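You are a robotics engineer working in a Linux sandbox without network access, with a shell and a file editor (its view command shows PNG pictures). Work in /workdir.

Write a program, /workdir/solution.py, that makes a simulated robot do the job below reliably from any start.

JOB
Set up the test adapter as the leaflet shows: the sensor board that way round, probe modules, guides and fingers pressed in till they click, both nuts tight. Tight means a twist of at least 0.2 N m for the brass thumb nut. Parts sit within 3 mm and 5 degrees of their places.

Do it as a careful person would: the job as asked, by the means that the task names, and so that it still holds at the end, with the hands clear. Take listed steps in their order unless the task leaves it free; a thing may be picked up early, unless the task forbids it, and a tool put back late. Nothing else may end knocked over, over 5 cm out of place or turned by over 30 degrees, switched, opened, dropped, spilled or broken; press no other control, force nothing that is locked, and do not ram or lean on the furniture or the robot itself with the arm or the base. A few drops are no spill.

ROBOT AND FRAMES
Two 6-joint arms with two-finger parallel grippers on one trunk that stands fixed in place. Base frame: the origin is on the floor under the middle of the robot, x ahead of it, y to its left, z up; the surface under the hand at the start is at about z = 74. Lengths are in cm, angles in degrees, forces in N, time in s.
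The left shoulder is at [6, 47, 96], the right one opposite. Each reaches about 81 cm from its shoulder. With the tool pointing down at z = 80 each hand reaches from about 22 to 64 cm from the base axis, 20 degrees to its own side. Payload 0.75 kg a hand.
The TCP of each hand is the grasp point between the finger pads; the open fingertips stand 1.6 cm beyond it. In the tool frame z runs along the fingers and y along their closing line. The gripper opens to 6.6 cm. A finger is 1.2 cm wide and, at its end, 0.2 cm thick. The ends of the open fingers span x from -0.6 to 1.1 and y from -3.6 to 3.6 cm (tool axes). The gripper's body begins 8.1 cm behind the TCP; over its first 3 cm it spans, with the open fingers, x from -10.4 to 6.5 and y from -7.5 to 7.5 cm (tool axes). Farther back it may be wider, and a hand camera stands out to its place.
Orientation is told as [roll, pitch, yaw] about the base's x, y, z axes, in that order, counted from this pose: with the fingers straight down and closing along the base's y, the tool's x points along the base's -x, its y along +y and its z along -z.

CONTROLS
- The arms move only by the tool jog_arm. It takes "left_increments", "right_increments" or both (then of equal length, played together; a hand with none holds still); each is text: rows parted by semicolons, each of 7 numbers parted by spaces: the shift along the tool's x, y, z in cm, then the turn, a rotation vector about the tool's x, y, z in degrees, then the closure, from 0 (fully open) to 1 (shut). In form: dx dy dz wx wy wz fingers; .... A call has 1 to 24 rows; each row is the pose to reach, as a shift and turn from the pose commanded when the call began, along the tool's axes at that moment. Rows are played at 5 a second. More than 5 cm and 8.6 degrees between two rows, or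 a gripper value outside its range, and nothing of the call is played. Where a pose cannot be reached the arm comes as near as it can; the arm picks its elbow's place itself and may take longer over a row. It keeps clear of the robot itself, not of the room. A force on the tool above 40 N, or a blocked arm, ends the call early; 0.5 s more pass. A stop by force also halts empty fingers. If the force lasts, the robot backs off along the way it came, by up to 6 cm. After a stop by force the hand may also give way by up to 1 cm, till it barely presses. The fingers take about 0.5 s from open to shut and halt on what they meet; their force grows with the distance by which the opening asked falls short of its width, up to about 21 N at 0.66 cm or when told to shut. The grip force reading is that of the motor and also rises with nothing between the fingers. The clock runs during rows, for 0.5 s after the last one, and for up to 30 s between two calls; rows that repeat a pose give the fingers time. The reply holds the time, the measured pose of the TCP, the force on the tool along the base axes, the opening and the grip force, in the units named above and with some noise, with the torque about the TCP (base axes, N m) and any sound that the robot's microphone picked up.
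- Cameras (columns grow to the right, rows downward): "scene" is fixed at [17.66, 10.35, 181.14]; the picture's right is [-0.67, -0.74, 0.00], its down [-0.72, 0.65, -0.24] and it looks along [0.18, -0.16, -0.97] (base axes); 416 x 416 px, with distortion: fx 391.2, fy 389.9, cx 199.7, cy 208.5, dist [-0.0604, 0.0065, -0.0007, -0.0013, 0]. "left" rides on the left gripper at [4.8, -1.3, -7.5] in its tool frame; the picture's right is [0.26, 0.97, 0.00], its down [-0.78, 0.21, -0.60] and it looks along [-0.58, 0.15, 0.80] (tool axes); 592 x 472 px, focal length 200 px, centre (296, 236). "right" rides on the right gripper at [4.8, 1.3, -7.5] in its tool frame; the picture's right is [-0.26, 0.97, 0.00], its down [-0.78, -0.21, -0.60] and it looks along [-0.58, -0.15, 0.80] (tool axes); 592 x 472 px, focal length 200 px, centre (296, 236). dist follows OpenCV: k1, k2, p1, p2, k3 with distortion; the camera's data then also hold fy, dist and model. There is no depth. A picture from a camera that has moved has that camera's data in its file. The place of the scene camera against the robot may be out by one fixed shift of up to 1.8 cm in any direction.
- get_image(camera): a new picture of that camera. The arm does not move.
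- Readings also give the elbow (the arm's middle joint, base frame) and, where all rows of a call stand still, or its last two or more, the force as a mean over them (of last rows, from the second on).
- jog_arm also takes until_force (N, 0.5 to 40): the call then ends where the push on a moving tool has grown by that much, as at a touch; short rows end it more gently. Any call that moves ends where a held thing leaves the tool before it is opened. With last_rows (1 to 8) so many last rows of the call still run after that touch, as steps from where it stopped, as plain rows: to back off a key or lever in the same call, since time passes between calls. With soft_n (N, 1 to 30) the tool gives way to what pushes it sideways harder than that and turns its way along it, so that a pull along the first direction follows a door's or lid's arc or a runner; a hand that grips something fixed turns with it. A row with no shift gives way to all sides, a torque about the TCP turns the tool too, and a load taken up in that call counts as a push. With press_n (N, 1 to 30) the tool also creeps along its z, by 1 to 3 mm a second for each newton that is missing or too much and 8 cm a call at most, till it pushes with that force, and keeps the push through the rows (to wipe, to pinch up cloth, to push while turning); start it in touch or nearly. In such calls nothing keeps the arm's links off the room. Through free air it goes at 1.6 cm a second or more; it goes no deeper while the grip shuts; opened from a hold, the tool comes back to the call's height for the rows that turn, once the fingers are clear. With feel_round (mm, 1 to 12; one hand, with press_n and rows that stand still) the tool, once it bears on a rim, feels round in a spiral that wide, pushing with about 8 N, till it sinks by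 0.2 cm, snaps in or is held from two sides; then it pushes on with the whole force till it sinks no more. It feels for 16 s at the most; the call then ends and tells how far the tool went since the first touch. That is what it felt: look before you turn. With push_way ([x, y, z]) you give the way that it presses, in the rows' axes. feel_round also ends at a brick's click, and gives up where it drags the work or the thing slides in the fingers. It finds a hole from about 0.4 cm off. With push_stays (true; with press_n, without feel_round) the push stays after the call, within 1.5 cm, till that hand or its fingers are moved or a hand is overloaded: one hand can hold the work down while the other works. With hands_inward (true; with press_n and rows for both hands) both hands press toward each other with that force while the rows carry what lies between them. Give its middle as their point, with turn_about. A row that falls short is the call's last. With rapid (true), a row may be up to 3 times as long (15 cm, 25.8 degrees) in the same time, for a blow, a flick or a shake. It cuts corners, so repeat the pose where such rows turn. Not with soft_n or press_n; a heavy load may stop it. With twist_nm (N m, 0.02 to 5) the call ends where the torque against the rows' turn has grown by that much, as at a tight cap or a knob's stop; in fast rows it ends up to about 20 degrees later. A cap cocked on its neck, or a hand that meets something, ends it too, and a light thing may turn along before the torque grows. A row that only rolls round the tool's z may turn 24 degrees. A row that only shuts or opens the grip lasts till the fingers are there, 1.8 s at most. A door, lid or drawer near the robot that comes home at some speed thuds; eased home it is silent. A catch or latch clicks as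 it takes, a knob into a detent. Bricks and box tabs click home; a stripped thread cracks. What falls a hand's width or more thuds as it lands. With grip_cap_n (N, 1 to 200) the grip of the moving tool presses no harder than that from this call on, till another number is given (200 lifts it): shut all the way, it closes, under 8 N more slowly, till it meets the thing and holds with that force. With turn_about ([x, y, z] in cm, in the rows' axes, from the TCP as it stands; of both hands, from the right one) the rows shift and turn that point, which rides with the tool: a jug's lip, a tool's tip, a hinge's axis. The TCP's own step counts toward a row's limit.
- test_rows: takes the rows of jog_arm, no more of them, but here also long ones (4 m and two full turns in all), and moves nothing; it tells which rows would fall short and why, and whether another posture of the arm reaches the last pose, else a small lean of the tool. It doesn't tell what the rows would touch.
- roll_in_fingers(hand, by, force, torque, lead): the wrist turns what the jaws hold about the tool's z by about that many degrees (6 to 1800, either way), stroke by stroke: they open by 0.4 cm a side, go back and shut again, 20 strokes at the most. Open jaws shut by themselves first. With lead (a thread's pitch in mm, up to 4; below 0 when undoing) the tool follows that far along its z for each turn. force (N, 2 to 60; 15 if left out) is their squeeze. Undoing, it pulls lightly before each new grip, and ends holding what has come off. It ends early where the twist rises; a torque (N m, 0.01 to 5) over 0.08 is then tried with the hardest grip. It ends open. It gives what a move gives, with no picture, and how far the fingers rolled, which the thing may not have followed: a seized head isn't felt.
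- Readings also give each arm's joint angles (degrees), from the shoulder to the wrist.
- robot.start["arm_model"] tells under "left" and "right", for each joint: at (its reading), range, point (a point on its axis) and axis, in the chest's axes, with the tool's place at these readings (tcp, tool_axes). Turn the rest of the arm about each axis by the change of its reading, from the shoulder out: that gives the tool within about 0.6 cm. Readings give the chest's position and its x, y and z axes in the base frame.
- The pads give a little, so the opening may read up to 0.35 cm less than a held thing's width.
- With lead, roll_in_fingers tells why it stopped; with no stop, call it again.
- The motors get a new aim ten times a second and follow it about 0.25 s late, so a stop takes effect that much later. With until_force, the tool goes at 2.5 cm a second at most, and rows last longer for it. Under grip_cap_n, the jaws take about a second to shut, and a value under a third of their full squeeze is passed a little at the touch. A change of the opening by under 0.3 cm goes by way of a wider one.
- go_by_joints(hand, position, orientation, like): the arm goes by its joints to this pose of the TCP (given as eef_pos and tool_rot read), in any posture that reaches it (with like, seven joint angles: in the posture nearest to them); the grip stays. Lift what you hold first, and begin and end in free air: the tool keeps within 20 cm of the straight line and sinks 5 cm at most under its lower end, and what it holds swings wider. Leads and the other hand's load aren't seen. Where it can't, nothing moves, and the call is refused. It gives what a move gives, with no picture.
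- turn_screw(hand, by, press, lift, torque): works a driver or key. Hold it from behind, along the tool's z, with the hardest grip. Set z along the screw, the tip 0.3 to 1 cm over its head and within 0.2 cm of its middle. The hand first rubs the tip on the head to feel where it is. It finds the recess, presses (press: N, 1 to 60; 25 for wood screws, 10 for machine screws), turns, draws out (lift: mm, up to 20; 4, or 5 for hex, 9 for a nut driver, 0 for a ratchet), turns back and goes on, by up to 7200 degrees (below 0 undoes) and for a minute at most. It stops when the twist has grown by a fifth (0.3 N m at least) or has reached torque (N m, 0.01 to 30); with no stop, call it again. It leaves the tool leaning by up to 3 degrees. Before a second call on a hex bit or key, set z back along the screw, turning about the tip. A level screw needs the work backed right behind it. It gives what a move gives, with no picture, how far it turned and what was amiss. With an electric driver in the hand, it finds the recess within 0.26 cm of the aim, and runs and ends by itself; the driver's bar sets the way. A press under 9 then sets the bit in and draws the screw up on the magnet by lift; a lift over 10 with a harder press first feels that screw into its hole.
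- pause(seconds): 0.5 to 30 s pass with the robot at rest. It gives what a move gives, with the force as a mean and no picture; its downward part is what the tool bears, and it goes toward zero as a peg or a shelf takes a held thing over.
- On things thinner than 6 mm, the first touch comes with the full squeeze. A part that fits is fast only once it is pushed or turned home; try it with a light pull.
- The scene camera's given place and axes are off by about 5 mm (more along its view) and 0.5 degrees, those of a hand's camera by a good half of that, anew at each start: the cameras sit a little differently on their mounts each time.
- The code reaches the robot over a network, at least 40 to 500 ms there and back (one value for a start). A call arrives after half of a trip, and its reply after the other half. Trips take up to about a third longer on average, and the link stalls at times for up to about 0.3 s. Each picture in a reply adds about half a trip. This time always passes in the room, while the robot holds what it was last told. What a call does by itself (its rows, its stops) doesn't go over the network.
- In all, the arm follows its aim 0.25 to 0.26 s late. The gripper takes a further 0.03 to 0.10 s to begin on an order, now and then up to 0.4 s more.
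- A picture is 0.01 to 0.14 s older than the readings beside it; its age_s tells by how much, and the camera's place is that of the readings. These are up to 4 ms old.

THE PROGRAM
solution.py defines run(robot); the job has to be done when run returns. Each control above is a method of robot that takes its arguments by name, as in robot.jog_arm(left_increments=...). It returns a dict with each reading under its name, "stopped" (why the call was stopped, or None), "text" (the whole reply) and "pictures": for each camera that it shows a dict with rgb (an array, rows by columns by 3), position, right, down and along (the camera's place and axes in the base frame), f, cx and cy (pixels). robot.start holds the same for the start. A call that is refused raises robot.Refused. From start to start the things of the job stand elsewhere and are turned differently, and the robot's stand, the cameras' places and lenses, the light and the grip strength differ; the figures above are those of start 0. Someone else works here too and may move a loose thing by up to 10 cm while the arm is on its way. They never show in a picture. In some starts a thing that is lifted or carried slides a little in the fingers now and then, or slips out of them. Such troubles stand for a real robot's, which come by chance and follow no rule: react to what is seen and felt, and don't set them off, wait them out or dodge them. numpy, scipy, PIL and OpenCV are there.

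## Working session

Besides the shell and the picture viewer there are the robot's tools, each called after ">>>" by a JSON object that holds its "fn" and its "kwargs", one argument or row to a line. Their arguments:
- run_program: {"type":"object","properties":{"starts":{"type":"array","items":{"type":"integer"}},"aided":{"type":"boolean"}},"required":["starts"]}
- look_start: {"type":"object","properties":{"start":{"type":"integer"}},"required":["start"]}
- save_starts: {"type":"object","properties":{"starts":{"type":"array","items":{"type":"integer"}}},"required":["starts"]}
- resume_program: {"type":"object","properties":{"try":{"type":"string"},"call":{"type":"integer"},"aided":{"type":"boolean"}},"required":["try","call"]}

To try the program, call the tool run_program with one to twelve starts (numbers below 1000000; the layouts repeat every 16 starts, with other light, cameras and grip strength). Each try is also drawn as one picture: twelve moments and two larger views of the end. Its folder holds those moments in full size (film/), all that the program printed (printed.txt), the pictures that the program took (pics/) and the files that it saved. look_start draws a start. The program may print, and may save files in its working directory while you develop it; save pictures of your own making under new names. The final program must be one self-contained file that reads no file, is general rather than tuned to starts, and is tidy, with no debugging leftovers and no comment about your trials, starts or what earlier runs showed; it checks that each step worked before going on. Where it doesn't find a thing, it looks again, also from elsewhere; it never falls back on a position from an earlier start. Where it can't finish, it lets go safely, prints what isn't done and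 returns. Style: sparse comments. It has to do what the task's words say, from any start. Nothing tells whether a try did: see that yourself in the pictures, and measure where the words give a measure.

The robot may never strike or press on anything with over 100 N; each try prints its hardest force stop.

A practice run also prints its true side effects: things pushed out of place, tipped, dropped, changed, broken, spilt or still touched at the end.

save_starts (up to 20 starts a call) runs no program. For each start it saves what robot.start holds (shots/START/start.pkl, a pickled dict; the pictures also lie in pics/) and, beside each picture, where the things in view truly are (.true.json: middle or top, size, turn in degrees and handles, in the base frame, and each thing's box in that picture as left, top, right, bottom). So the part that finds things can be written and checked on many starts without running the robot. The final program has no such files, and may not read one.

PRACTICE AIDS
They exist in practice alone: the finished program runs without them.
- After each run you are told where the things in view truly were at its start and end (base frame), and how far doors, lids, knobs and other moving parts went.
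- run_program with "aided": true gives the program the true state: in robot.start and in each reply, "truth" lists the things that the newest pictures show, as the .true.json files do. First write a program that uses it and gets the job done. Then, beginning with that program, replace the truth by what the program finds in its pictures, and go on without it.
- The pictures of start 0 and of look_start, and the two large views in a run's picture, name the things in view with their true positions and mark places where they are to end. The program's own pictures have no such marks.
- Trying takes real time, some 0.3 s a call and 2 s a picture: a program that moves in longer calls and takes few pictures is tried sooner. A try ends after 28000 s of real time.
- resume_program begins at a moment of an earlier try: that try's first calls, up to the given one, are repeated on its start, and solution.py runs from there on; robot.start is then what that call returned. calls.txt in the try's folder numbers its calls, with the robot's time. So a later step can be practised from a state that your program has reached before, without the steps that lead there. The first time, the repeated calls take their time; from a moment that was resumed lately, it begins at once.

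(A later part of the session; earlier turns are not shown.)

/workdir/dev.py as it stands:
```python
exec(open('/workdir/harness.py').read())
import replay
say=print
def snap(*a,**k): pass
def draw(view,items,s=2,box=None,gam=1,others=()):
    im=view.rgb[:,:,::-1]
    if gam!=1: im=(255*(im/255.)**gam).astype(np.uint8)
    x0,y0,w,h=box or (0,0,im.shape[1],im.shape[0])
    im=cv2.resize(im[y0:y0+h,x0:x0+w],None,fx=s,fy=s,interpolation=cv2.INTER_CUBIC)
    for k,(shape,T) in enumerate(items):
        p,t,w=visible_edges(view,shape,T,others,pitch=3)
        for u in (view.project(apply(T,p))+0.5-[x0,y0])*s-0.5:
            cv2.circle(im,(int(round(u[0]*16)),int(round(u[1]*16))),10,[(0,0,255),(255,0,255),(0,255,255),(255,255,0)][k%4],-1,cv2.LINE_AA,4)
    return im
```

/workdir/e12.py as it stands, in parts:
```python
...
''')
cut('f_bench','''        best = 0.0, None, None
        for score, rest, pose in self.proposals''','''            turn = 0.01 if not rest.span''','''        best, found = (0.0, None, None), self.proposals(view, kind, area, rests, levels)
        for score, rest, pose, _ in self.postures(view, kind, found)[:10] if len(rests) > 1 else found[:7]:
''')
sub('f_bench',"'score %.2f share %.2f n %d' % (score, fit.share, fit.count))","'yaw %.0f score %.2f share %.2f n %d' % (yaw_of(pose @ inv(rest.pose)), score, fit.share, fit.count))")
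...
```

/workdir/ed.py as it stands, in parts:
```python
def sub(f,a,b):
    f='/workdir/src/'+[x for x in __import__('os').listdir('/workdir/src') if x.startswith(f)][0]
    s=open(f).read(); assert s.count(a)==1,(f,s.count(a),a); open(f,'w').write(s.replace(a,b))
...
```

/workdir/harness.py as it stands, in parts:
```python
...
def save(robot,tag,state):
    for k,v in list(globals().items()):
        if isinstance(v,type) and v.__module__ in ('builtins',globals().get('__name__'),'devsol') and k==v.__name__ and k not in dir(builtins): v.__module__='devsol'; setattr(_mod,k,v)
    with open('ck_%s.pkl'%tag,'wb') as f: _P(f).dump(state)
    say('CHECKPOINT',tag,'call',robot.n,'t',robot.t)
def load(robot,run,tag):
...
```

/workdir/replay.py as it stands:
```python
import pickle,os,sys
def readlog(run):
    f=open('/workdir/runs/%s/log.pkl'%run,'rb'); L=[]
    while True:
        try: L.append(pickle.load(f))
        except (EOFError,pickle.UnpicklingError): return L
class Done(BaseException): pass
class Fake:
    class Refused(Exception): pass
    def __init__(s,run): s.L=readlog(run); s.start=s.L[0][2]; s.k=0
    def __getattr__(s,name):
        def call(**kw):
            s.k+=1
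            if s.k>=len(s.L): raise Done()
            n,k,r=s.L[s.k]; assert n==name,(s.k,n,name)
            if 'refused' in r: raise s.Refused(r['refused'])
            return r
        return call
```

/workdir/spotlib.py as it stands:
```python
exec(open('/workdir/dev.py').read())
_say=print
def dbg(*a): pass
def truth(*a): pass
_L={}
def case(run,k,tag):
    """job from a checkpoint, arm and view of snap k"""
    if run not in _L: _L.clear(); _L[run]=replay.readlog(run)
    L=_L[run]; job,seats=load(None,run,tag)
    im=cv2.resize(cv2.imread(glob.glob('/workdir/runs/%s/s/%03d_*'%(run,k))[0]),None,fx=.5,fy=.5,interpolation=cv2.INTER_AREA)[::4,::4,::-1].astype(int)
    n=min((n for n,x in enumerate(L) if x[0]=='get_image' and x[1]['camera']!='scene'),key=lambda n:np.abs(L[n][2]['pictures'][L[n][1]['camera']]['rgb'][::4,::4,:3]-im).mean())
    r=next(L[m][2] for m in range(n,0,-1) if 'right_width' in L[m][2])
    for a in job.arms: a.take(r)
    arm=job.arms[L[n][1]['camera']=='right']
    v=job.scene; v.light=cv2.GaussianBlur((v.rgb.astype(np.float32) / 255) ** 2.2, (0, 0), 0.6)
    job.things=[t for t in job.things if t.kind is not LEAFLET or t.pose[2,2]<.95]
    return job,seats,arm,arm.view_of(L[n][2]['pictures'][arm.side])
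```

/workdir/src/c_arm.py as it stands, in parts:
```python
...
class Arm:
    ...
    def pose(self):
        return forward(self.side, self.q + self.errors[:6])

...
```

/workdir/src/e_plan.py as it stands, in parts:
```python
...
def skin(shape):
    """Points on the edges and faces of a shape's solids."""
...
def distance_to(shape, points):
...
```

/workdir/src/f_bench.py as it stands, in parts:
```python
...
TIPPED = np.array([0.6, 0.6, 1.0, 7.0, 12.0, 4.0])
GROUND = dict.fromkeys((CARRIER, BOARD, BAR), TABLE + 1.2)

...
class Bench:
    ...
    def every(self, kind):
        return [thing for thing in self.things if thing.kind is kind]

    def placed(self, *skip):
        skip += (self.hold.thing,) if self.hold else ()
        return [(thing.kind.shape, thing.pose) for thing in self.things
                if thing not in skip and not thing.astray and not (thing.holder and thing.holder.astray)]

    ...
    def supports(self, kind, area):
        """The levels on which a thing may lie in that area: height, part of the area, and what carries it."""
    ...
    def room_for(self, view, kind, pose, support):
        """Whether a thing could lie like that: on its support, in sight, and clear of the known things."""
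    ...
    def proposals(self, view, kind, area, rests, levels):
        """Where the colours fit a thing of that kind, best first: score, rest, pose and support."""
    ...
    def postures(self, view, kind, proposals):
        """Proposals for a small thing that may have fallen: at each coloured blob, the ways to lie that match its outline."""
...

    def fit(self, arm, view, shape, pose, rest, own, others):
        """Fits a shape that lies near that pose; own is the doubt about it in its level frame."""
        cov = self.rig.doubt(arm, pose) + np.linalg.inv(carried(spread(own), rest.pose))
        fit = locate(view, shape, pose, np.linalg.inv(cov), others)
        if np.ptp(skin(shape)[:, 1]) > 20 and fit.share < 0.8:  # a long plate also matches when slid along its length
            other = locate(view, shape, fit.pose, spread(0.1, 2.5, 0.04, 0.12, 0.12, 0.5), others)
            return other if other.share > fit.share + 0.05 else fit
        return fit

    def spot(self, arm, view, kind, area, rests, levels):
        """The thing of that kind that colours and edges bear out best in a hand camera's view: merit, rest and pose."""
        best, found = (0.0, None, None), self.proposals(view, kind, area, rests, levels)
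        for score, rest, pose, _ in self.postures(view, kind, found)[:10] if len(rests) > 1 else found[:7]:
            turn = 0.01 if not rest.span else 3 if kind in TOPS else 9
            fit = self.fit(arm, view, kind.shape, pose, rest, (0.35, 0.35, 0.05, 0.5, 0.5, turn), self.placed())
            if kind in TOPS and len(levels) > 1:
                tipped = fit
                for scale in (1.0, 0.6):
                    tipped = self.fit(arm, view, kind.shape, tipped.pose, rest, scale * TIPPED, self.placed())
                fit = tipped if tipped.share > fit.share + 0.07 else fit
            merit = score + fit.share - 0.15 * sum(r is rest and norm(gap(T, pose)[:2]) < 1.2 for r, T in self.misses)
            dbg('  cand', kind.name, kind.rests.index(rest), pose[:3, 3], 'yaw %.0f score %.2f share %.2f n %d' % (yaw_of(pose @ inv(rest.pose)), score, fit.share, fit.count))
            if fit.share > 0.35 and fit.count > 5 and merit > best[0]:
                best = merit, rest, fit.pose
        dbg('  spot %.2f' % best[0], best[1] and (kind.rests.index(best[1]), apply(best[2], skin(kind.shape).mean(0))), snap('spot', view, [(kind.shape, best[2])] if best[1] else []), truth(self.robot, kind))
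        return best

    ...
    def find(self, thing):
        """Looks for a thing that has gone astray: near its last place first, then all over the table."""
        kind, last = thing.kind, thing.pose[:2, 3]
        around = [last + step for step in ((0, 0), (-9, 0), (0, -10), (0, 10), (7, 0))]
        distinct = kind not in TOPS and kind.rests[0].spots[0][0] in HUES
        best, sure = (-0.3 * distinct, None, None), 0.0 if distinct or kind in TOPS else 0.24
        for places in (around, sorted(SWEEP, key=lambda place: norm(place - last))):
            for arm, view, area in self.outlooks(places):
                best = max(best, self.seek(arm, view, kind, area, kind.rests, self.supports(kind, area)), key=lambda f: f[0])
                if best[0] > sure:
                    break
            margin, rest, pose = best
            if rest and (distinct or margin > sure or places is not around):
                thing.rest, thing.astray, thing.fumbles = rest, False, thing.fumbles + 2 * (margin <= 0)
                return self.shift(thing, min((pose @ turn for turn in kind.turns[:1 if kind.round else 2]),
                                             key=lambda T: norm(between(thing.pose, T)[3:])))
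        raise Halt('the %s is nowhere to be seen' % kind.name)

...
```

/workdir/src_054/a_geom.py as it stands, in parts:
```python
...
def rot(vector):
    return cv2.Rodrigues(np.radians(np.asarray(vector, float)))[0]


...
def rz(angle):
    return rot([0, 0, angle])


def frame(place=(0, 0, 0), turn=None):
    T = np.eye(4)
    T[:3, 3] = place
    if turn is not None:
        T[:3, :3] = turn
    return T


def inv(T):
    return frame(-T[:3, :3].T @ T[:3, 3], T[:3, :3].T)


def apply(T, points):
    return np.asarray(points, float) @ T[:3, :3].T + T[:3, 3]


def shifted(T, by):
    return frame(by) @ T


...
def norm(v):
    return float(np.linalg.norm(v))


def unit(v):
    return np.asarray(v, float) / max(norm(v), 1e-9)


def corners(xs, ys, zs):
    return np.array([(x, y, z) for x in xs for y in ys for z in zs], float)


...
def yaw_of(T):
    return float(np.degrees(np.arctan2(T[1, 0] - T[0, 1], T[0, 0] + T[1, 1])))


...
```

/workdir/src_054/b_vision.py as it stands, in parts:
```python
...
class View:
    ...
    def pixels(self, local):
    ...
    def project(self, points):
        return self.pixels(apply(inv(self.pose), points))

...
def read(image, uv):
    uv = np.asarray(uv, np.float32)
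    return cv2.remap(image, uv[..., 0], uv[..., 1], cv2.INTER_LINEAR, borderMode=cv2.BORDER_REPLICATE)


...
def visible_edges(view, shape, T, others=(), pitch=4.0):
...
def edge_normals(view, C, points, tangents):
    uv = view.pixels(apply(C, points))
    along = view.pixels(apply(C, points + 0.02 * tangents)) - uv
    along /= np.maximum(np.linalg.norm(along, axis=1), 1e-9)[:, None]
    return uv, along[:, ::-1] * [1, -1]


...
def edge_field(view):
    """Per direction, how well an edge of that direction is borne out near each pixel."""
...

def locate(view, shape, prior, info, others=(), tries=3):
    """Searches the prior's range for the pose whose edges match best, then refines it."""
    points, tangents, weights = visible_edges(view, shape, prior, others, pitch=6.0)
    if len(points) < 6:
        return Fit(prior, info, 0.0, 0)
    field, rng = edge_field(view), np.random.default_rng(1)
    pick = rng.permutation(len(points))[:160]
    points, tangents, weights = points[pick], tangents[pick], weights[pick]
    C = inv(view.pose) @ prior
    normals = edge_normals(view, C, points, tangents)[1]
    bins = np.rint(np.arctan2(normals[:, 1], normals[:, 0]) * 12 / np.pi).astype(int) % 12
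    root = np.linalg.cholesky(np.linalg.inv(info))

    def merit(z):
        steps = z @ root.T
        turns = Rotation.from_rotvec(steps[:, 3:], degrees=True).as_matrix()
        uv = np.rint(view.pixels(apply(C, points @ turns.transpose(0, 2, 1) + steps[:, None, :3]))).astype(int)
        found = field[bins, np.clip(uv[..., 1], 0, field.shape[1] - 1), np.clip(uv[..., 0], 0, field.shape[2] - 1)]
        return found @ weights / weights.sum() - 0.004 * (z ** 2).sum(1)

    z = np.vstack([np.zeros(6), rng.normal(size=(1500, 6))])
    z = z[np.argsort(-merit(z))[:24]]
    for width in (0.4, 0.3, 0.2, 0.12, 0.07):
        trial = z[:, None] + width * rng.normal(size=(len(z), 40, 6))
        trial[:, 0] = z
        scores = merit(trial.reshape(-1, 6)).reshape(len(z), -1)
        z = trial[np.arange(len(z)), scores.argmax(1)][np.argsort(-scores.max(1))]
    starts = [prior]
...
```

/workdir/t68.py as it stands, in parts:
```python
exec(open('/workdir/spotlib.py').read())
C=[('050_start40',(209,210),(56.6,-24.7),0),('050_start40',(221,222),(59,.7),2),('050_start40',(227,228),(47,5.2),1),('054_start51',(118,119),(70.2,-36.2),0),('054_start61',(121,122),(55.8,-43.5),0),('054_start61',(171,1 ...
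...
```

```bash
cd /workdir && python3 - <<'E'
import cv2,glob,numpy as np
fs=[glob.glob('runs/054_start%d/s/%03d_*'%a)[0] for a in ((71,75),(71,77),(56,108),(74,72))]
ims=[cv2.imread(f)[100:760,192:992] for f in fs]
ims=[(255*(i/255.)**0.6).astype(np.uint8) for i in ims]
cv2.imwrite('v/a.png',np.vstack([np.hstack(ims[:2]),np.hstack(ims[2:])]))
E
```

```text
(no output)
```

View /workdir/v/a.png

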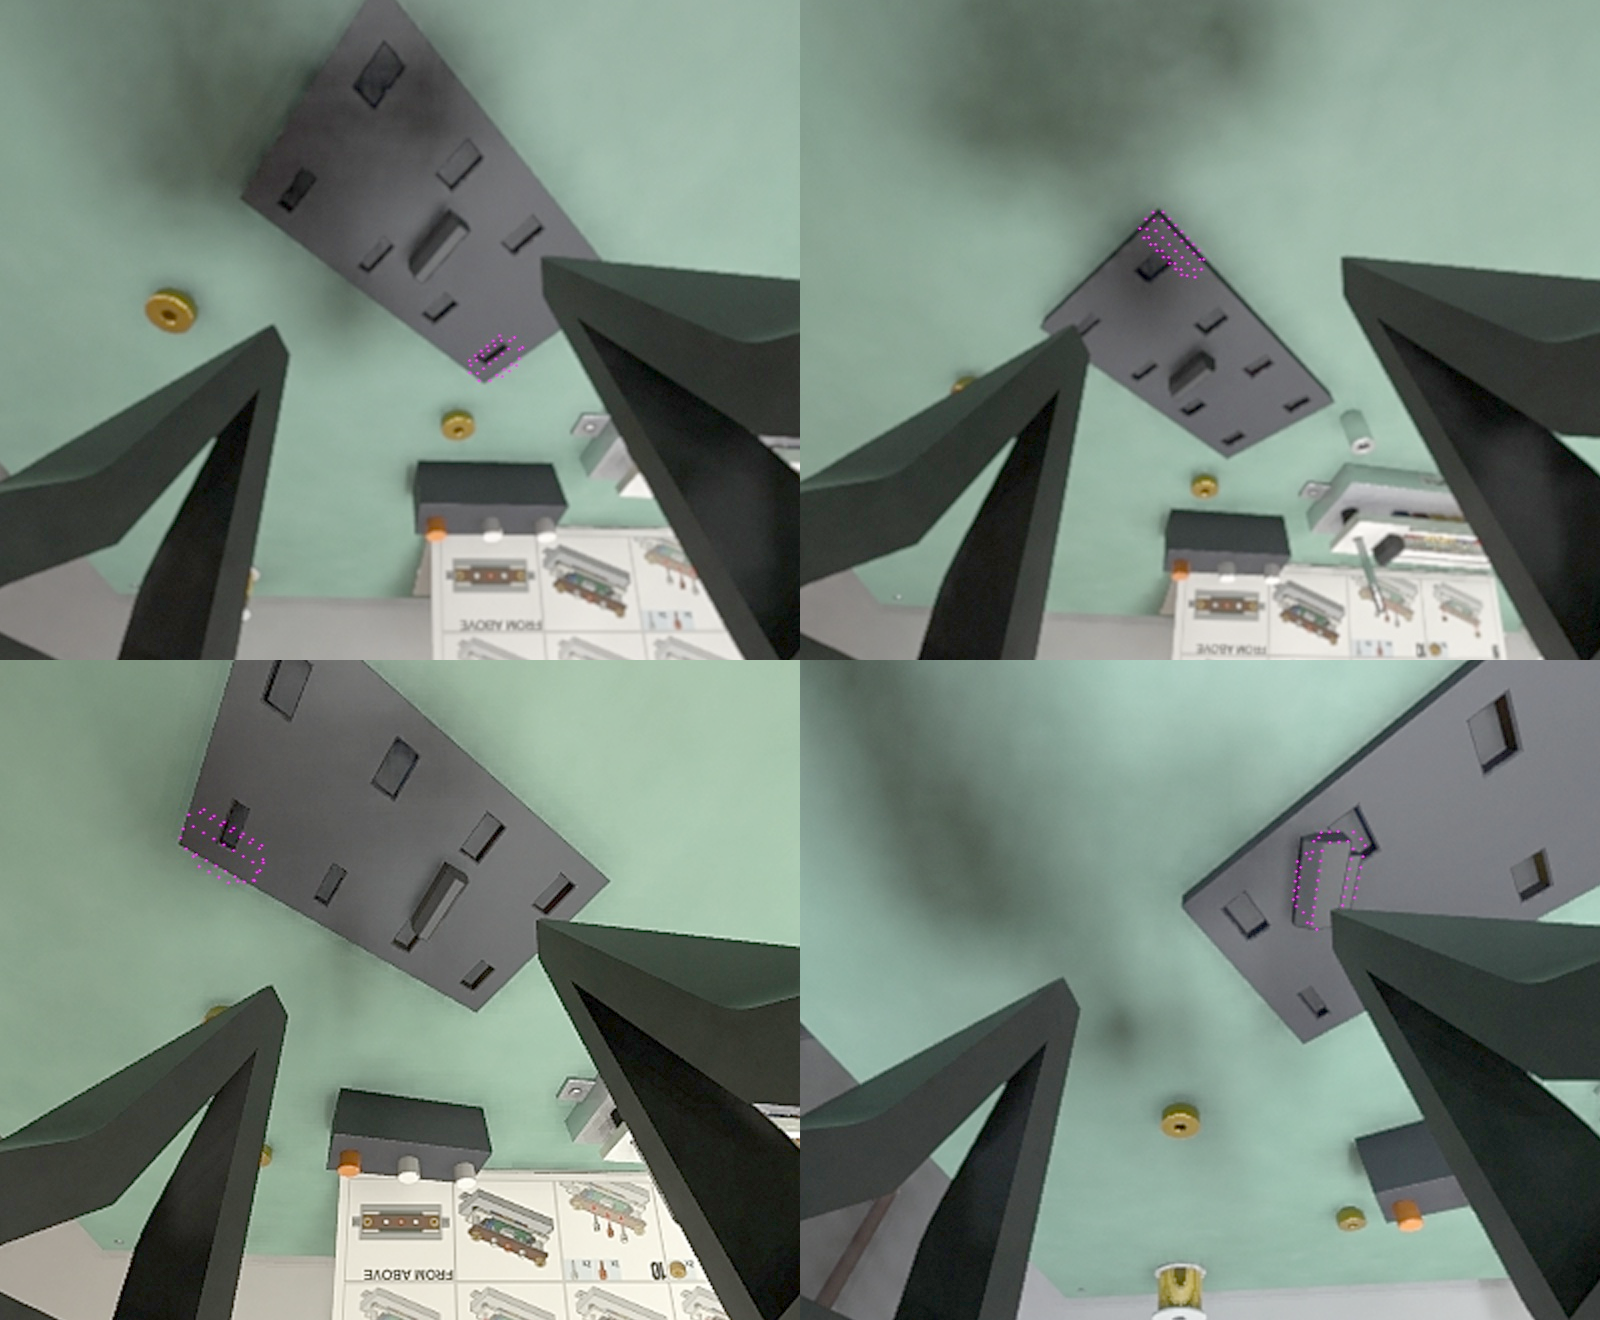

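```bash
cd /workdir && cp -r src src_058 && cat ed.py && cat > t69.py <<'E'
exec(open('/workdir/spotlib.py').read())
def trace(view, shape, rest, places, yaws):
    field, found = edge_field(view), []
    tiles = np.floor(places[:, :2] / 4)
    for tile in np.unique(tiles, axis=0):
        near, tried = places[(tiles == tile).all(1)], []
        for yaw in yaws:
            T = frame(near.mean(0), rz(yaw)) @ rest
            points, tangents, weights = visible_edges(view, shape, T, pitch=5.0)
            if len(points) > 15:
                normals = edge_normals(view, inv(view.pose) @ T, points, tangents)[1]
                bins = np.rint(np.arctan2(normals[:, 1], normals[:, 0]) * 12 / np.pi).astype(int) % 12
                uv = np.rint(view.project(apply(T, points) + (near - near.mean(0))[:, None])).astype(int)
                scores = field[bins, np.clip(uv[..., 1], 0, field.shape[1] - 1), np.clip(uv[..., 0], 0, field.shape[2] - 1)] @ weights / weights.sum()
                found.append((scores.max(), shifted(T, near[scores.argmax()] - near.mean(0))))
    return found
C=[('054_start71',(75,76,77,78,79,80),'s9',(44.4,-31.8)),('054_start56',(108,109,110,112,114,79,80,81),'s9',(43.9,-31.1)),('054_start74',(69,70,71,72,73,74,75),'s8',(43.6,-37.6))]
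for run,ks,tag,at in C:
    for k in ks:
        job,seats,arm,v=case(run,k,tag)
        g=min([t for t in job.every(GUIDE) if not t.done],key=lambda t:norm(t.pose[:2,3]-at)); g.astray=True
        tray=job.every(TRAY)[0]; t0=time.time()
        places=apply(tray.pose,corners(np.arange(-5,5.1,.2),np.arange(-9,9.1,.2),(1.2,)))
        found=[(s,i,T) for i,rest in enumerate(GUIDE.rests) for s,T in trace(v,GUIDE.shape,rest.pose,places,range(0,max(rest.span,1),12))]
        found=[f for f in sorted(found,key=lambda f:-f[0])[:60] if job.room_for(v,GUIDE,f[2],tray)][:10]
        out=[]
        for s,i,T in found:
            f=job.fit(arm,v,GUIDE.shape,T,GUIDE.rests[i],(0.35, 0.35, 0.05, 0.5, 0.5, 9),job.placed())
            out.append((s+f.share,s,f.share,f.count,i,norm(apply(f.pose,skin(GUIDE.shape).mean(0))[:2]-at),yaw_of(f.pose@inv(GUIDE.rests[i].pose))))
        out.sort(reverse=True)
        print(run,k,'%.1fs'%(time.time()-t0),' | '.join('%.2f %.2f n%d r%d d%.1f y%.0f'%o[1:] for o in out[:3]+[o for o in out if o[5]>2][:1]))
E
python3 t69.py
```

```text
def sub(f,a,b):
    f='/workdir/src/'+[x for x in __import__('os').listdir('/workdir/src') if x.startswith(f)][0]
    s=open(f).read(); assert s.count(a)==1,(f,s.count(a),a); open(f,'w').write(s.replace(a,b))
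def cut(f,a,b,new=''):
    f='/workdir/src/'+[x for x in __import__('os').listdir('/workdir/src') if x.startswith(f)][0]
    s=open(f).read(); assert s.count(a)==1,(f,s.count(a),a); i=s.index(a); j=s.index(b,i+1) if b else len(s); open(f,'w').write(s[:i]+new+s[j:])
054_start71 75 1.5s 0.83 0.67 n21 r0 d0.6 y150 | 0.84 0.67 n21 r0 d0.6 y149 | 0.82 0.67 n21 r0 d0.6 y151
054_start71 76 1.6s 0.59 0.51 n17 r0 d5.2 y145 | 0.64 0.46 n13 r1 d4.2 y55 | 0.53 0.52 n16 r0 d5.2 y146 | 0.59 0.51 n17 r0 d5.2 y145
054_start71 77 1.4s 0.84 0.62 n14 r0 d1.2 y154 | 0.79 0.54 n12 r1 d9.1 y-36 | 0.73 0.55 n13 r0 d0.6 y149 | 0.79 0.54 n12 r1 d9.1 y-36
054_start71 78 1.5s 0.83 0.57 n13 r0 d0.7 y152 | 0.77 0.56 n13 r0 d0.7 y152 | 0.81 0.37 n9 r0 d0.8 y141
054_start71 79 1.3s 0.87 0.63 n14 r0 d0.7 y148 | 0.84 0.65 n15 r0 d0.7 y149 | 0.85 0.63 n16 r1 d0.7 y-29
054_start71 80 1.6s 0.61 0.55 n18 r0 d0.6 y149 | 0.60 0.48 n15 r0 d9.5 y145 | 0.68 0.36 n12 r1 d9.3 y146 | 0.60 0.48 n15 r0 d9.5 y145
054_start56 108 1.6s 0.96 0.91 n28 r0 d0.1 y159 | 0.81 0.90 n28 r0 d0.1 y158 | 0.76 0.90 n28 r0 d0.1 y159
054_start56 109 1.5s 0.83 0.64 n16 r0 d0.1 y158 | 0.76 0.65 n17 r0 d0.1 y160 | 0.87 0.47 n15 r1 d0.2 y158
054_start56 110 1.4s 0.84 0.76 n18 r0 d0.8 y158 | 0.80 0.74 n17 r0 d0.1 y159 | 0.74 0.73 n17 r0 d0.8 y161 | 0.74 0.58 n13 r1 d6.8 y-25
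054_start56 112 1.4s 0.90 0.83 n21 r0 d0.1 y158 | 0.88 0.83 n21 r0 d0.1 y160 | 0.79 0.78 n20 r0 d0.1 y156
054_start56 114 1.6s 0.88 0.85 n26 r0 d0.2 y160 | 0.82 0.84 n25 r0 d0.2 y160 | 0.79 0.85 n26 r0 d0.2 y160 | 0.63 0.45 n14 r0 d7.2 y155
054_start56 79 1.5s 0.69 0.64 n21 r0 d4.9 y154 | 0.58 0.62 n20 r0 d4.9 y154 | 0.51 0.64 n21 r0 d4.9 y154 | 0.69 0.64 n21 r0 d4.9 y154
054_start56 80 1.3s 0.58 0.54 n18 r0 d7.7 y154 | 0.53 0.57 n17 r0 d7.5 y64 | 0.52 0.57 n16 r0 d7.5 y64 | 0.58 0.54 n18 r0 d7.7 y154
054_start56 81 1.7s 0.62 0.51 n18 r0 d4.8 y155 | 0.55 0.51 n17 r0 d4.8 y154 | 0.49 0.51 n18 r0 d4.8 y155 | 0.62 0.51 n18 r0 d4.8 y155
054_start74 69 1.5s 0.95 0.83 n27 r0 d4.7 y34 | 0.89 0.73 n27 r1 d0.9 y-0 | 0.79 0.83 n26 r0 d4.7 y34 | 0.95 0.83 n27 r0 d4.7 y34
054_start74 70 1.5s 0.89 0.73 n31 r1 d0.8 y-1 | 0.77 0.79 n34 r1 d0.8 y-5 | 0.75 0.73 n32 r1 d0.8 y177 | 0.52 0.32 n14 r0 d4.5 y37
054_start74 71 1.3s 0.90 0.87 n23 r0 d4.5 y33 | 0.87 0.74 n23 r1 d0.9 y-4 | 0.69 0.86 n23 r0 d4.5 y33 | 0.90 0.87 n23 r0 d4.5 y33
054_start74 72 1.6s 0.85 0.81 n30 r1 d0.8 y-3 | 0.71 0.73 n27 r1 d0.8 y177 | 0.75 0.67 n25 r1 d0.8 y-5 | 0.51 0.39 n16 r0 d4.5 y35
054_start74 73 1.3s 0.92 0.82 n26 r1 d0.7 y-3 | 0.81 0.81 n26 r1 d0.7 y-4 | 0.84 0.76 n18 r0 d4.6 y34 | 0.84 0.76 n18 r0 d4.6 y34
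054_start74 74 1.7s 0.85 0.69 n30 r1 d0.9 y-4 | 0.75 0.71 n30 r1 d0.9 y-6 | 0.68 0.59 n25 r1 d1.1 y177 | 0.54 0.40 n16 r0 d4.2 y33
054_start74 75 1.5s 0.88 0.80 n27 r0 d4.9 y34 | 0.78 0.80 n27 r0 d4.9 y33 | 0.80 0.62 n21 r1 d0.9 y-3 | 0.88 0.80 n27 r0 d4.9 y34
```

```bash
cd /workdir && cat > e23.py <<'E'
from ed import *
sub('b_vision','''def locate(view, shape, prior, info, others=(), tries=3):
    """Searches the prior's range for the pose whose edges match best, then refines it."""
    points, tangents, weights = visible_edges(view, shape, prior, others, pitch=6.0)
    if len(points) < 6:
        return Fit(prior, info, 0.0, 0)
    field, rng = edge_field(view), np.random.default_rng(1)
    pick = rng.permutation(len(points))[:160]
    points, tangents, weights = points[pick], tangents[pick], weights[pick]
    C = inv(view.pose) @ prior
    normals = edge_normals(view, C, points, tangents)[1]
    bins = np.rint(np.arctan2(normals[:, 1], normals[:, 0]) * 12 / np.pi).astype(int) % 12
    root = np.linalg.cholesky(np.linalg.inv(info))

    def merit(z):
        steps = z @ root.T
        turns = Rotation.from_rotvec(steps[:, 3:], degrees=True).as_matrix()
        uv = np.rint(view.pixels(apply(C, points @ turns.transpose(0, 2, 1) + steps[:, None, :3]))).astype(int)
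        found = field[bins, np.clip(uv[..., 1], 0, field.shape[1] - 1), np.clip(uv[..., 0], 0, field.shape[2] - 1)]
        return found @ weights / weights.sum() - 0.004 * (z ** 2).sum(1)
''','''def edge_match(view, T, edges, moved):
    """How well the picture bears out the edges of a shape near that pose, for each set of their moved points."""
    field, C, (points, tangents, weights) = edge_field(view), inv(view.pose) @ T, edges
    normals = edge_normals(view, C, points, tangents)[1]
    bins = np.rint(np.arctan2(normals[:, 1], normals[:, 0]) * 12 / np.pi).astype(int) % 12
    uv = np.clip(np.rint(view.pixels(apply(C, moved))).astype(int), 0, np.subtract(field.shape[:0:-1], 1))
    return field[bins, uv[..., 1], uv[..., 0]] @ weights / weights.sum()


def trace(view, shape, rest, places, yaws):
    """For each yaw and each patch of places: the pose there at which a resting shape's edges match best, with its score."""
    tiles = np.floor(places[:, :2] / 4)
    for tile in np.unique(tiles, axis=0):
        near = places[(tiles == tile).all(1)]
        steps = near - near.mean(0)
        for yaw in yaws:
            T = frame(near.mean(0), rz(yaw)) @ rest
            edges = visible_edges(view, shape, T, pitch=5.0)
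            if len(edges[0]) > 15:
                scores = edge_match(view, T, edges, edges[0] + (steps @ T[:3, :3])[:, None])
                yield scores.max(), shifted(T, steps[scores.argmax()])


def locate(view, shape, prior, info, others=(), tries=3):
    """Searches the prior's range for the pose whose edges match best, then refines it."""
    edges, rng = visible_edges(view, shape, prior, others, pitch=6.0), np.random.default_rng(1)
    if len(edges[0]) < 6:
        return Fit(prior, info, 0.0, 0)
    pick = rng.permutation(len(edges[0]))[:160]
    edges = [part[pick] for part in edges]
    points, root = edges[0], np.linalg.cholesky(np.linalg.inv(info))

    def merit(z):
        steps = z @ root.T
        turns = Rotation.from_rotvec(steps[:, 3:], degrees=True).as_matrix()
        return edge_match(view, prior, edges, points @ turns.transpose(0, 2, 1) + steps[:, None, :3]) - 0.004 * (z ** 2).sum(1)
''')
sub('f_bench','''GROUND = dict''','''HOLES = {TRAY: POCKETS, STAND: STANDS}
BLENDS = {'black': (TRAY, STAND), 'grey': (BASE, CARRIER)}
GROUND = dict''')
sub('f_bench','''    def fit(self, arm, view,''','''    def tracings(self, view, kind, levels):
        """Proposals by edges alone, for a small thing on supports of its own colour."""
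        found = []
        for z, part, support in levels:
            places = corners(*(np.arange(c - h, c + h, 0.2) for c, h in zip(*part)), (z,))
            places = places[distance_to(support.kind.shape, apply(inv(support.pose), places)) < 0.2]
            found += [(score + 0.12, rest, pose, support) for rest in kind.rests
                      for score, pose in trace(view, kind.shape, rest.pose, places, range(0, max(rest.span, 1), 12)) if score > 0.55]
        found.sort(key=lambda option: -option[0])
        return list(islice((option for option in found[:300] if self.room_for(view, kind, *option[2:])), 6))

    def candidates(self, view, kind, area, levels):
        """Proposals for a small thing that has fallen: on the table, on other things, or back into a holder."""
        alike = [level for level in levels if level[2] and level[2].kind in BLENDS.get(kind.paint[0][0], ())]
        blobs = self.proposals(view, kind, area, kind.rests, [level for level in levels if all(level is not other for other in alike)])
        found, sunk = self.postures(view, kind, blobs)[:10] + self.tracings(view, kind, alike), {}
        for score, _, pose, support in reversed(found):
            for hole in HOLES.get(support and support.kind, ()):
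                if norm(apply(support.pose, hole)[:2] - apply(pose, skin(kind.shape).mean(0))[:2]) < 1.3:
                    sunk[tuple(hole)] = score, kind.rests[0], support.pose @ frame(hole), support
        return found + list(sunk.values())

    def fit(self, arm, view,''')
sub('f_bench','''        best, found = (0.0, None, None), self.proposals(view, kind, area, rests, levels)
        for score, rest, pose, _ in self.postures(view, kind, found)[:10] if len(rests) > 1 else found[:7]:
''','''        best = 0.0, None, None
        found = self.candidates(view, kind, area, levels) if len(rests) > 1 else self.proposals(view, kind, area, rests, levels)[:7]
        for score, rest, pose, _ in found:
''')
sub('f_bench','''                thing.rest, thing.astray, thing.fumbles = rest, False, thing.fumbles + 2 * (margin <= 0)
''','''                thing.holder = next((other for other in self.things if other.kind in HOLES and kind not in TOPS
                                     and distance_to(other.kind.shape, apply(inv(other.pose) @ pose, skin(kind.shape))).min() < -0.45), None)
                thing.rest, thing.astray, thing.fumbles = rest, False, thing.fumbles + 2 * (margin <= 0)
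''')
E
python3 e23.py; head -20 src/a_geom.py; cat spots.py; grep -n "DROP" runs/054_*/out.txt runs/050_*/out.txt| grep -E "white|tall|short|guide" | cut -c1-120
```

```text
"""Assembles the test adapter with two soft arms, guided by the hand cameras."""
import re

import cv2
import numpy as np
from scipy.optimize import linear_sum_assignment
from scipy.spatial import ConvexHull
from scipy.spatial.transform import Rotation

UP = np.array([0.0, 0.0, 1.0])
DOWN = np.diag([-1.0, 1.0, -1.0])
TABLE = 74.0


# ---------------------------------------------------------------- geometry

def rot(vector):
    return cv2.Rodrigues(np.radians(np.asarray(vector, float)))[0]


import sys,re,glob,numpy as np,collections
R=collections.defaultdict(list)
for f in sorted(sum((glob.glob('runs/%s*/out.txt'%r) for r in sys.argv[1:]),[])):
    kind=None
    for l in open(f):
        m=re.match(r'===== (.*?) \[',l)
        if m: kind=m.group(1)
        m=re.match(r'\s+spot (\S+) \((\d), array\(\[(.*?)\]\)\) (#\d+)(.*)',l)
        if m and kind:
            p=np.array(eval('['+m.group(3)+']')); T=[np.array(eval(t)) for t in re.findall(r'\[.*?\]',m.group(5))]
            ok=any(np.linalg.norm(t-p)<1.5 for t in T)
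            R[kind.split()[-1] if 'module' in kind else kind,ok].append((float(m.group(1)),f[9:-8][5:]+m.group(4),int(m.group(2)),p))
for k in sorted(R):
    v=sorted(R[k],key=lambda r:r[0]*(1 if k[1] else -1))
    print(k,len(v),' '.join('%.2f(%s r%d%s)'%(r[0],r[1],r[2],'' if k[1] else ' %.0f,%.0f,%.0f'%tuple(r[3])) for r in v[:5]))
runs/054_start49/out.txt:497:DROP tall sleeve at [ 58.37 -14.19  86.36]
runs/054_start49/out.txt:1009:DROP white finger at [58.29 -0.19 88.55]
runs/054_start49/out.txt:2760:DROP white finger at [ 61.92 -16.43  89.85]
runs/054_start51/out.txt:847:DROP white finger at [58.42  0.09 88.54]
runs/054_start53/out.txt:548:DROP tall sleeve at [ 46.74 -12.99  78.44]
runs/054_start53/out.txt:910:DROP white finger at [ 61.21 -13.28  87.56]
runs/054_start54/out.txt:362:DROP guide at [ 56.35 -20.05  86.63]
runs/054_start54/out.txt:423:DROP guide at [ 42.37 -10.12  77.12]
runs/054_start54/out.txt:514:DROP tall sleeve at [ 56.67 -12.81  85.93]
runs/054_start56/out.txt:433:DROP guide at [ 56.6  -13.47  86.47]
runs/054_start56/out.txt:719:DROP guide at [ 43.9  -30.9   81.62]
runs/054_start57/out.txt:523:DROP tall sleeve at [57.39  3.99 85.64]
runs/054_start57/out.txt:1159:DROP white finger at [ 60.91 -10.25  87.78]
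runs/054_start57/out.txt:3222:DROP white finger at [58.44 -9.39 88.61]
runs/054_start61/out.txt:371:DROP guide at [ 49.12 -30.89  86.43]
runs/054_start61/out.txt:493:DROP guide at [46.17 -6.46 81.34]
runs/054_start61/out.txt:610:DROP tall sleeve at [46.9   8.58 81.37]
runs/054_start66/out.txt:845:DROP white finger at [59.35 -1.56 88.42]
runs/054_start71/out.txt:419:DROP guide at [ 43.92 -31.43  81.37]
runs/054_start74/out.txt:395:DROP guide at [ 49.25 -37.68  80.98]
runs/054_start75/out.txt:481:DROP tall sleeve at [ 54.97 -13.4   85.42]
runs/054_start75/out.txt:584:DROP tall sleeve at [50.03  7.83 79.6 ]
runs/050_start16/out.txt:389:DROP short sleeve at [ 59.16 -13.3   86.72]
runs/050_start20/out.txt:661:DROP short sleeve at [49.87 -8.52 78.14]
runs/050_start31/out.txt:616:DROP short sleeve at [57.64  5.5  86.04]
runs/050_start40/out.txt:621:DROP short sleeve at [ 51.5  -18.07  77.56]
runs/050_start40/out.txt:806:DROP short sleeve at [56.97  3.99 85.79]
runs/050_start40/out.txt:1087:DROP tall sleeve at [ 57.01 -14.2   86.02]
runs/050_start40/out.txt:1291:DROP tall sleeve at [44.84 -1.81 81.8 ]
runs/050_start40/out.txt:1717:DROP white finger at [ 62.43 -19.01  87.43]
```

```bash
cd /workdir && sed -i 's/^import re$/import re\nfrom itertools import islice/' src/a_geom.py && cat > t70.py <<'E'
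exec(open('/workdir/spotlib.py').read())
import re
def cases(run,line,limit=8):
    L=open('/workdir/runs/%s/out.txt'%run).read().split('\n')
    tag=[l.split()[1] for l in L[:line] if l.startswith('CHECKPOINT')][-1]; out=[]
    for l in L[line+3:]:
        if l.startswith('grip') or 'DROP' in l: break
        m=re.match(r'\s+spot (\S+) (?:\((\d), array\(\[(.*?)\]\)\) )?#(\d+)(.*)',l)
        if m: out.append((int(m.group(4)),float(m.group(1)),m.group(3) and np.array(eval('['+m.group(3)+']')),m.group(5)))
    return tag,out[:limit]
for a in sys.argv[1:]:
    run,line,*lim=a.split(':'); tag,ks=cases(run,int(line),*map(int,lim)); print('==',run,tag,ks[0][3])
    for k,old,p,tr in ks:
        job,seats,arm,v=case(run,k,tag); seat=seats[int(tag[1:])+1]
        th=max([t for t in job.every(seat.kind) if not t.done],key=lambda t:t.pose[1,3]*np.sign(seat.pose[1,3]+.1)); th.astray=True
        eye=v.pose[:3,3]; d=rot(v.pose[:3,0]*0)@v.pose[:3,2]; d=unit(d+0.25*arm.pose[:3,2]); at=eye+d*(74-eye[2])/d[2]
        area=(at[:2],(14,14)); t0=time.time()
        merit,rest,pose=job.spot(arm,v,th.kind,area,th.kind.rests,job.supports(th.kind,area))
        T=[np.array(eval(t)) for t in re.findall(r'\[.*?\]',tr)] or [np.zeros(3)]
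        c=apply(pose,skin(th.kind.shape).mean(0)) if rest else np.zeros(3)
        print(' #%d old %.2f d%.1f | new %.2f r%s d%.1f'%(k,old,min(norm(t-p) for t in T) if p is not None else -1,merit,rest and th.kind.rests.index(rest),min(norm(t-c) for t in T)),c,'%.1fs'%(time.time()-t0))
E
grep -n "def snap\|def dbg" dev.py spotlib.py; echo 'def snap(*a): pass' >> spotlib.py
(python3 t70.py 054_start71:419:6 054_start56:719:6 054_start74:395:7 054_start54:514:8 054_start54:362:4 > v/o1.txt 2>&1 &  python3 t70.py 054_start49:1009:8 054_start51:847:8 054_start66:845:6 054_start75:481:4 054_start57:523:4 054_start49:497:4 > v/o2.txt 2>&1; wait); cat v/o1.txt v/o2.txt
```

```text
dev.py:4:def snap(*a,**k): pass
spotlib.py:3:def dbg(*a): pass
== 054_start71 s9  TRUE [44.4, -31.8, 76.3] y-120 t0 [58.4, -11.1, 79.3] y90 t0
 #75 old 1.28 d8.4 | new 1.70 r0 d0.6 [ 43.81 -31.56  76.24] 2.1s
 #76 old 1.26 d8.5 | new 1.30 r0 d0.7 [ 43.76 -31.5   76.24] 2.5s
 #77 old 1.35 d9.0 | new 1.57 r0 d1.2 [ 43.23 -31.81  76.23] 1.6s
 #78 old 1.14 d9.2 | new 1.52 r0 d0.7 [ 43.77 -31.55  76.25] 2.2s
 #79 old 1.12 d8.2 | new 1.60 r1 d0.8 [ 43.81 -31.49  75.79] 1.4s
 #80 old 1.38 d9.5 | new 1.35 r2 d9.7 [ 45.01 -22.15  75.6 ] 2.2s
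== 054_start56 s9  TRUE [43.9, -31.1, 76.3] y-111 t0 [58.4, -11.1, 79.3] y-89 t0
 #108 old 1.30 d9.9 | new 1.98 r0 d0.1 [ 43.78 -31.02  76.28] 2.2s
 #109 old 1.40 d11.0 | new 1.54 r0 d0.1 [ 43.78 -31.02  76.28] 1.7s
 #110 old 1.40 d10.9 | new 1.72 r0 d0.8 [ 43.08 -31.26  76.28] 1.7s
 #111 old 1.18 d10.9 | new 1.81 r0 d0.1 [ 43.77 -31.03  76.29] 1.5s
 #112 old 1.39 d10.6 | new 1.87 r0 d0.1 [ 43.78 -31.05  76.28] 1.6s
 #113 old 1.34 d10.6 | new 1.47 r0 d0.2 [ 43.72 -31.14  76.28] 1.6s
== 054_start74 s8  TRUE [47.1, -33.2, 75.7] y-55 t0 [43.6, -37.6, 75.8] y104 t90
 #69 old 1.35 d4.4 | new 1.74 r1 d0.9 [ 42.74 -37.79  75.92] 1.5s
 #70 old 1.41 d4.5 | new 1.81 r1 d0.8 [ 42.83 -37.75  75.92] 1.5s
 #71 old 1.44 d4.0 | new 1.72 r1 d0.9 [ 42.78 -37.94  75.91] 1.5s
 #72 old 1.52 d0.9 | new 1.80 r1 d0.8 [ 42.84 -37.78  75.92] 1.5s
 #73 old 1.34 d1.4 | new 1.86 r1 d0.7 [ 42.9  -37.69  75.92] 1.4s
 #74 old 1.40 d3.9 | new 1.66 r1 d0.9 [ 42.74 -37.8   75.92] 1.7s
 #75 old 1.30 d4.9 | new 1.54 r1 d0.9 [ 42.75 -37.84  75.92] 1.9s
== 054_start54 s11  TRUE [48.4, 6.7, 75.5] y-58 t0 [56.8, -13.1, 80.3] y-122 t0
 #87 old 1.75 d4.5 | new 1.76 r0 d0.3 [ 56.7  -12.82  80.29] 1.8s
 #88 old 1.58 d4.9 | new 1.56 r1 d10.7 [ 49.7  -19.88  76.08] 1.6s
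 #89 old 1.29 d4.4 | new 1.90 r0 d0.3 [ 56.72 -12.83  80.29] 1.6s
 #90 old 1.61 d4.9 | new 1.56 r1 d5.2 [54.97 -9.48 77.07] 2.1s
 #91 old 1.48 d4.1 | new 1.33 r1 d5.5 [ 60.67 -15.29  77.07] 1.4s
 #92 old 1.65 d4.6 | new 1.89 r0 d0.3 [ 56.76 -12.8   80.29] 2.0s
 #93 old 1.66 d0.3 | new 1.73 r0 d0.3 [ 56.75 -12.85  80.3 ] 2.0s
 #94 old 1.52 d4.4 | new 1.73 r0 d0.3 [ 56.77 -12.81  80.3 ] 1.7s
== 054_start54 s8  TRUE [52.1, -30.0, 75.7] y-73 t0 [56.5, -20.4, 75.1] y-81 t0
 #62 old 1.99 d0.2 | new 1.99 r0 d0.2 [ 56.47 -20.18  75.05] 2.2s
 #63 old 1.94 d0.2 | new 1.95 r0 d0.2 [ 56.47 -20.16  75.05] 2.4s
== 054_start49 s16 
 #144 old 1.21 d98.7 | new 1.45 r1 d98.3 [57.15 -7.72 79.56] 2.3s
 #145 old 1.17 d99.6 | new 1.43 r1 d98.7 [ 59.77 -15.57  76.96] 2.1s
 #146 old 1.33 d97.8 | new 1.55 r1 d97.9 [56.4  -8.69 79.54] 1.9s
 #147 old 1.29 d98.1 | new 1.39 r1 d97.8 [56.89 -1.08 79.55] 1.9s
 #148 old 1.46 d100.0 | new 1.44 r1 d97.8 [56.36 -7.76 79.56] 2.2s
 #149 old 1.42 d98.1 | new 1.44 r1 d94.2 [54.13 -4.53 76.96] 1.9s
 #150 old 1.36 d97.2 | new 1.28 r1 d98.0 [60.31  6.77 76.95] 1.5s
 #151 old 1.11 d99.9 | new 1.26 r0 d96.1 [56.46  9.6  77.17] 1.5s
Traceback (most recent call last):
  File "/workdir/t70.py", line 12, in <module>
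    run,line,*lim=a.split(':'); tag,ks=cases(run,int(line),*map(int,lim)); print('==',run,tag,ks[0][3])
                                                                                              ~~^^^
IndexError: list index out of range
```

```bash
cd /workdir && python3 - <<'E'
from ed import *
sub('f_bench','''            found += [(score + 0.12, rest, pose, support) for rest in kind.rests
''','''            found += [(score + 0.12 * (support.kind in HOLES), rest, pose, support) for rest in kind.rests
''')
E
ls runs/054_start49 | head -30; for s in 49 51 53 57 66; do echo == $s; grep -n -E "DROP white|===== white|HALT|STOPPED|salvage|^grip|staged" runs/054_start$s/out.txt | awk '/DROP white/{f=1} f' | head -14 | cut -c1-130;  grep -E "  spot " runs/054_start$s/out.txt | tail -400| grep -o "TRUE.*" | tail -100 | sort | uniq -c | sort -rn | head -2; done
```

```text
calls.txt
ck_s0.pkl
ck_s1.pkl
ck_s10.pkl
ck_s11.pkl
ck_s12.pkl
ck_s13.pkl
ck_s14.pkl
ck_s15.pkl
ck_s16.pkl
ck_s17.pkl
ck_s18.pkl
ck_s19.pkl
ck_s2.pkl
ck_s3.pkl
ck_s4.pkl
ck_s5.pkl
ck_s6.pkl
ck_s7.pkl
ck_s8.pkl
ck_s9.pkl
ck_survey.pkl
film
film.png
log.pkl
obs.log
out.txt
pics
printed.txt
s
== 49
1009:DROP white finger at [58.29 -0.19 88.55]
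1010:HALT dropped on purpose
1011:===== white finger [0.  4.2 6.6] attempt 1 call 1036
1015:HALT the white finger is not on its seat
1016:===== white finger [0.  4.2 6.6] attempt 2 call 1039
1259:HALT the white finger is nowhere to be seen
1260:===== white finger [0.  4.2 6.6] attempt 3 call 1121
1508:HALT the white finger is nowhere to be seen
1509:===== white finger [0.  4.2 6.6] attempt 4 call 1206
1755:HALT the white finger is nowhere to be seen
1756:===== white finger [0.  4.2 6.6] attempt 5 call 1290
1985:HALT the white finger is nowhere to be seen
1986:===== white finger [0.  4.2 6.6] attempt 6 call 1369
2230:HALT the white finger is nowhere to be seen
      7 TRUE [44.1, 4.3, 75.5] y-103 t0 [43.5, -12.8, 75.5] y-51 t0
      4 TRUE [43.1, -0.3, 74.9] y-94 t0 [49.7, -2.2, 74.9] y-84 t0
== 51
847:DROP white finger at [58.42  0.09 88.54]
848:HALT dropped on purpose
849:===== white finger [0.  4.2 6.6] attempt 1 call 826
873:grip 1.48 of 1.60 [-0.06 -0.12 -0.17 -0.24 -0.41 -0.02]
878:HALT dropped on purpose
899:HALT no grip gets at the orange finger
924:HALT no grip gets at the orange finger
943:salvage right 24 39 0.5228050388384335
946:grip 0.00 of 0.52 [-0.17 -0.1  -0.37 -0.11  0.36  0.13]
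947:HALT the grip on the orange finger went wrong
968:HALT no grip gets at the orange finger
1001:salvage right 24 39 0.5228050388384335
1004:grip 0.00 of 0.52 [-0.15 -0.22 -0.11 -0.45  0.51 -0.33]
1005:HALT the grip on the orange finger went wrong
      6 TRUE [42.8, -10.3, 74.9] y-90 t0 [44.1, -3.5, 74.9] y-127 t0
      5 TRUE [50.6, -0.1, 75.5] y-89 t0 [39.4, -6.0, 75.5] y-61 t0
== 53
910:DROP white finger at [ 61.21 -13.28  87.56]
911:HALT dropped on purpose
912:===== white finger [0.  4.2 6.6] attempt 1 call 862
1143:HALT the white finger is nowhere to be seen
1144:===== white finger [0.  4.2 6.6] attempt 2 call 940
1377:HALT the white finger is nowhere to be seen
1378:===== white finger [0.  4.2 6.6] attempt 3 call 1019
1619:HALT the white finger is nowhere to be seen
1620:===== white finger [0.  4.2 6.6] attempt 4 call 1101
1844:HALT the white finger is nowhere to be seen
1845:===== white finger [0.  4.2 6.6] attempt 5 call 1177
2065:HALT the white finger is nowhere to be seen
2066:===== white finger [0.  4.2 6.6] attempt 6 call 1253
2300:HALT the white finger is nowhere to be seen
      8 TRUE [51.5, 9.3, 75.5] y-123 t0 [46.7, -13.0, 75.5] y-58 t0
      4 TRUE [49.5, 0.9, 74.9] y-66 t0 [45.2, -0.1, 74.9] y-88 t0
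== 57
1159:DROP white finger at [ 60.91 -10.25  87.78]
1160:HALT dropped on purpose
1161:===== white finger [0.  4.2 6.6] attempt 1 call 979
1417:HALT no grip gets at the white finger
1418:===== white finger [0.  4.2 6.6] attempt 2 call 1058
1670:HALT no grip gets at the white finger
1671:===== white finger [0.  4.2 6.6] attempt 3 call 1132
1917:HALT the white finger is nowhere to be seen
1918:===== white finger [0.  4.2 6.6] attempt 4 call 1208
2182:HALT the white finger is nowhere to be seen
2183:===== white finger [0.  4.2 6.6] attempt 5 call 1287
2443:HALT the white finger is nowhere to be seen
2444:===== white finger [0.  4.2 6.6] attempt 6 call 1363
2692:HALT the white finger is nowhere to be seen
     26 TRUE [57.1, 5.0, 80.3] y-91 t0 [58.5, -13.7, 80.3] y-79 t0
      9 TRUE [51.2, 2.8, 75.5] y-90 t0 [56.6, -21.1, 75.5] y-76 t0
== 66
845:DROP white finger at [59.35 -1.56 88.42]
846:HALT dropped on purpose
847:===== white finger [0.  4.2 6.6] attempt 1 call 863
851:HALT the white finger is not on its seat
852:===== white finger [0.  4.2 6.6] attempt 2 call 866
878:HALT no grip gets at the white finger
879:===== white finger [0.  4.2 6.6] attempt 3 call 874
1133:HALT no grip gets at the white finger
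1134:===== white finger [0.  4.2 6.6] attempt 4 call 959
1393:HALT the right arm was stopped on its way
1394:===== white finger [0.  4.2 6.6] attempt 5 call 1049
1642:HALT the right arm was stopped on its way
1643:===== white finger [0.  4.2 6.6] attempt 6 call 1135
1885:HALT the white finger is nowhere to be seen
      5 TRUE [49.9, -11.7, 74.9] y-71 t0 [45.7, 6.2, 74.9] y-89 t0
      5 TRUE [40.1, -2.9, 75.5] y-79 t0 [57.3, -20.7, 75.5] y-90 t0
```

```bash
cd /workdir && python3 - <<'E'
import cv2,glob,numpy as np
ims=[]
for s in (49,51,53,57,66):
    f=sorted(glob.glob('runs/054_start%d/film/*'%s)); print(s,[x.split('/')[-1] for x in f][-4:])
E
cat runs/054_start53/printed.txt | tail -8
```

```text
49 ['08_2223s.png', '09_2601s.png', '10_3035s.png', '11_3377s.png']
51 ['08_1013s.png', '09_1256s.png', '10_1635s.png', '11_1991s.png']
53 ['08_2096s.png', '09_2452s.png', '10_2866s.png', '11_3306s.png']
57 ['08_2313s.png', '09_2844s.png', '10_3323s.png', '11_3745s.png']
66 ['08_1765s.png', '09_2412s.png', '10_2674s.png', '11_3074s.png']
white finger: the white finger is nowhere to be seen
white finger: the white finger is nowhere to be seen
white finger: the white finger is nowhere to be seen
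white finger: the white finger is nowhere to be seen
white finger: the white finger is nowhere to be seen
white finger: the white finger is nowhere to be seen
white finger: the white finger is nowhere to be seen
orange finger: dropped on purpose
```

```bash
cd /workdir && python3 - <<'E'
import cv2,glob,numpy as np
exec(open('dev.py').read())
ims=[]
for s in (49,53,57,66):
    L=open('runs/054_start%d/out.txt'%s).read().split('\n')
    i=[k for k,l in enumerate(L) if 'DROP white' in l][0]
    import re
    ks=[int(re.search(r'#(\d+)',l).group(1)) for l in L[i:i+300] if l.startswith('  spot')]
    print(s,ks)
    for k in (ks[0],):
        ims.append(cv2.resize(cv2.imread(glob.glob('runs/054_start%d/s/%03d_*'%(s,k))[0]),(888,708)))
cv2.imwrite('v/a.png',np.vstack([np.hstack(ims[:2]),np.hstack(ims[2:])]))
ims=[cv2.imread(sorted(glob.glob('runs/054_start%d/film/*'%s))[-1]) for s in (49,51,53,57,66)]
print(ims[0].shape)
cv2.imwrite('v/b.png',np.vstack([np.hstack(ims[:3]),np.hstack(ims[3:]+ims[:1])]))
E
```

```text
49 [144, 145, 146, 147, 148, 149, 150, 151, 152, 153, 154, 155, 156, 157, 158, 159, 160, 161, 162, 163, 164, 165, 166, 167, 168, 169, 170, 171]
53 [129, 130, 131, 132, 133, 134, 135, 136, 137, 138, 139, 140, 141, 142, 143, 144, 145, 146, 147, 148, 149, 150, 151, 152, 153, 154, 155, 156]
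57 [163, 164, 165, 166, 167, 168, 169, 170, 171, 172, 173, 174, 175, 176, 177, 178, 179, 180, 181, 182, 183, 184, 185, 186, 187, 188, 189]
66 [128, 129, 130, 131, 132, 133, 134, 135, 136, 137, 138, 139, 140, 141, 142, 143, 144, 145, 146, 147, 148, 149, 150, 151, 152]
(400, 640, 3)
```

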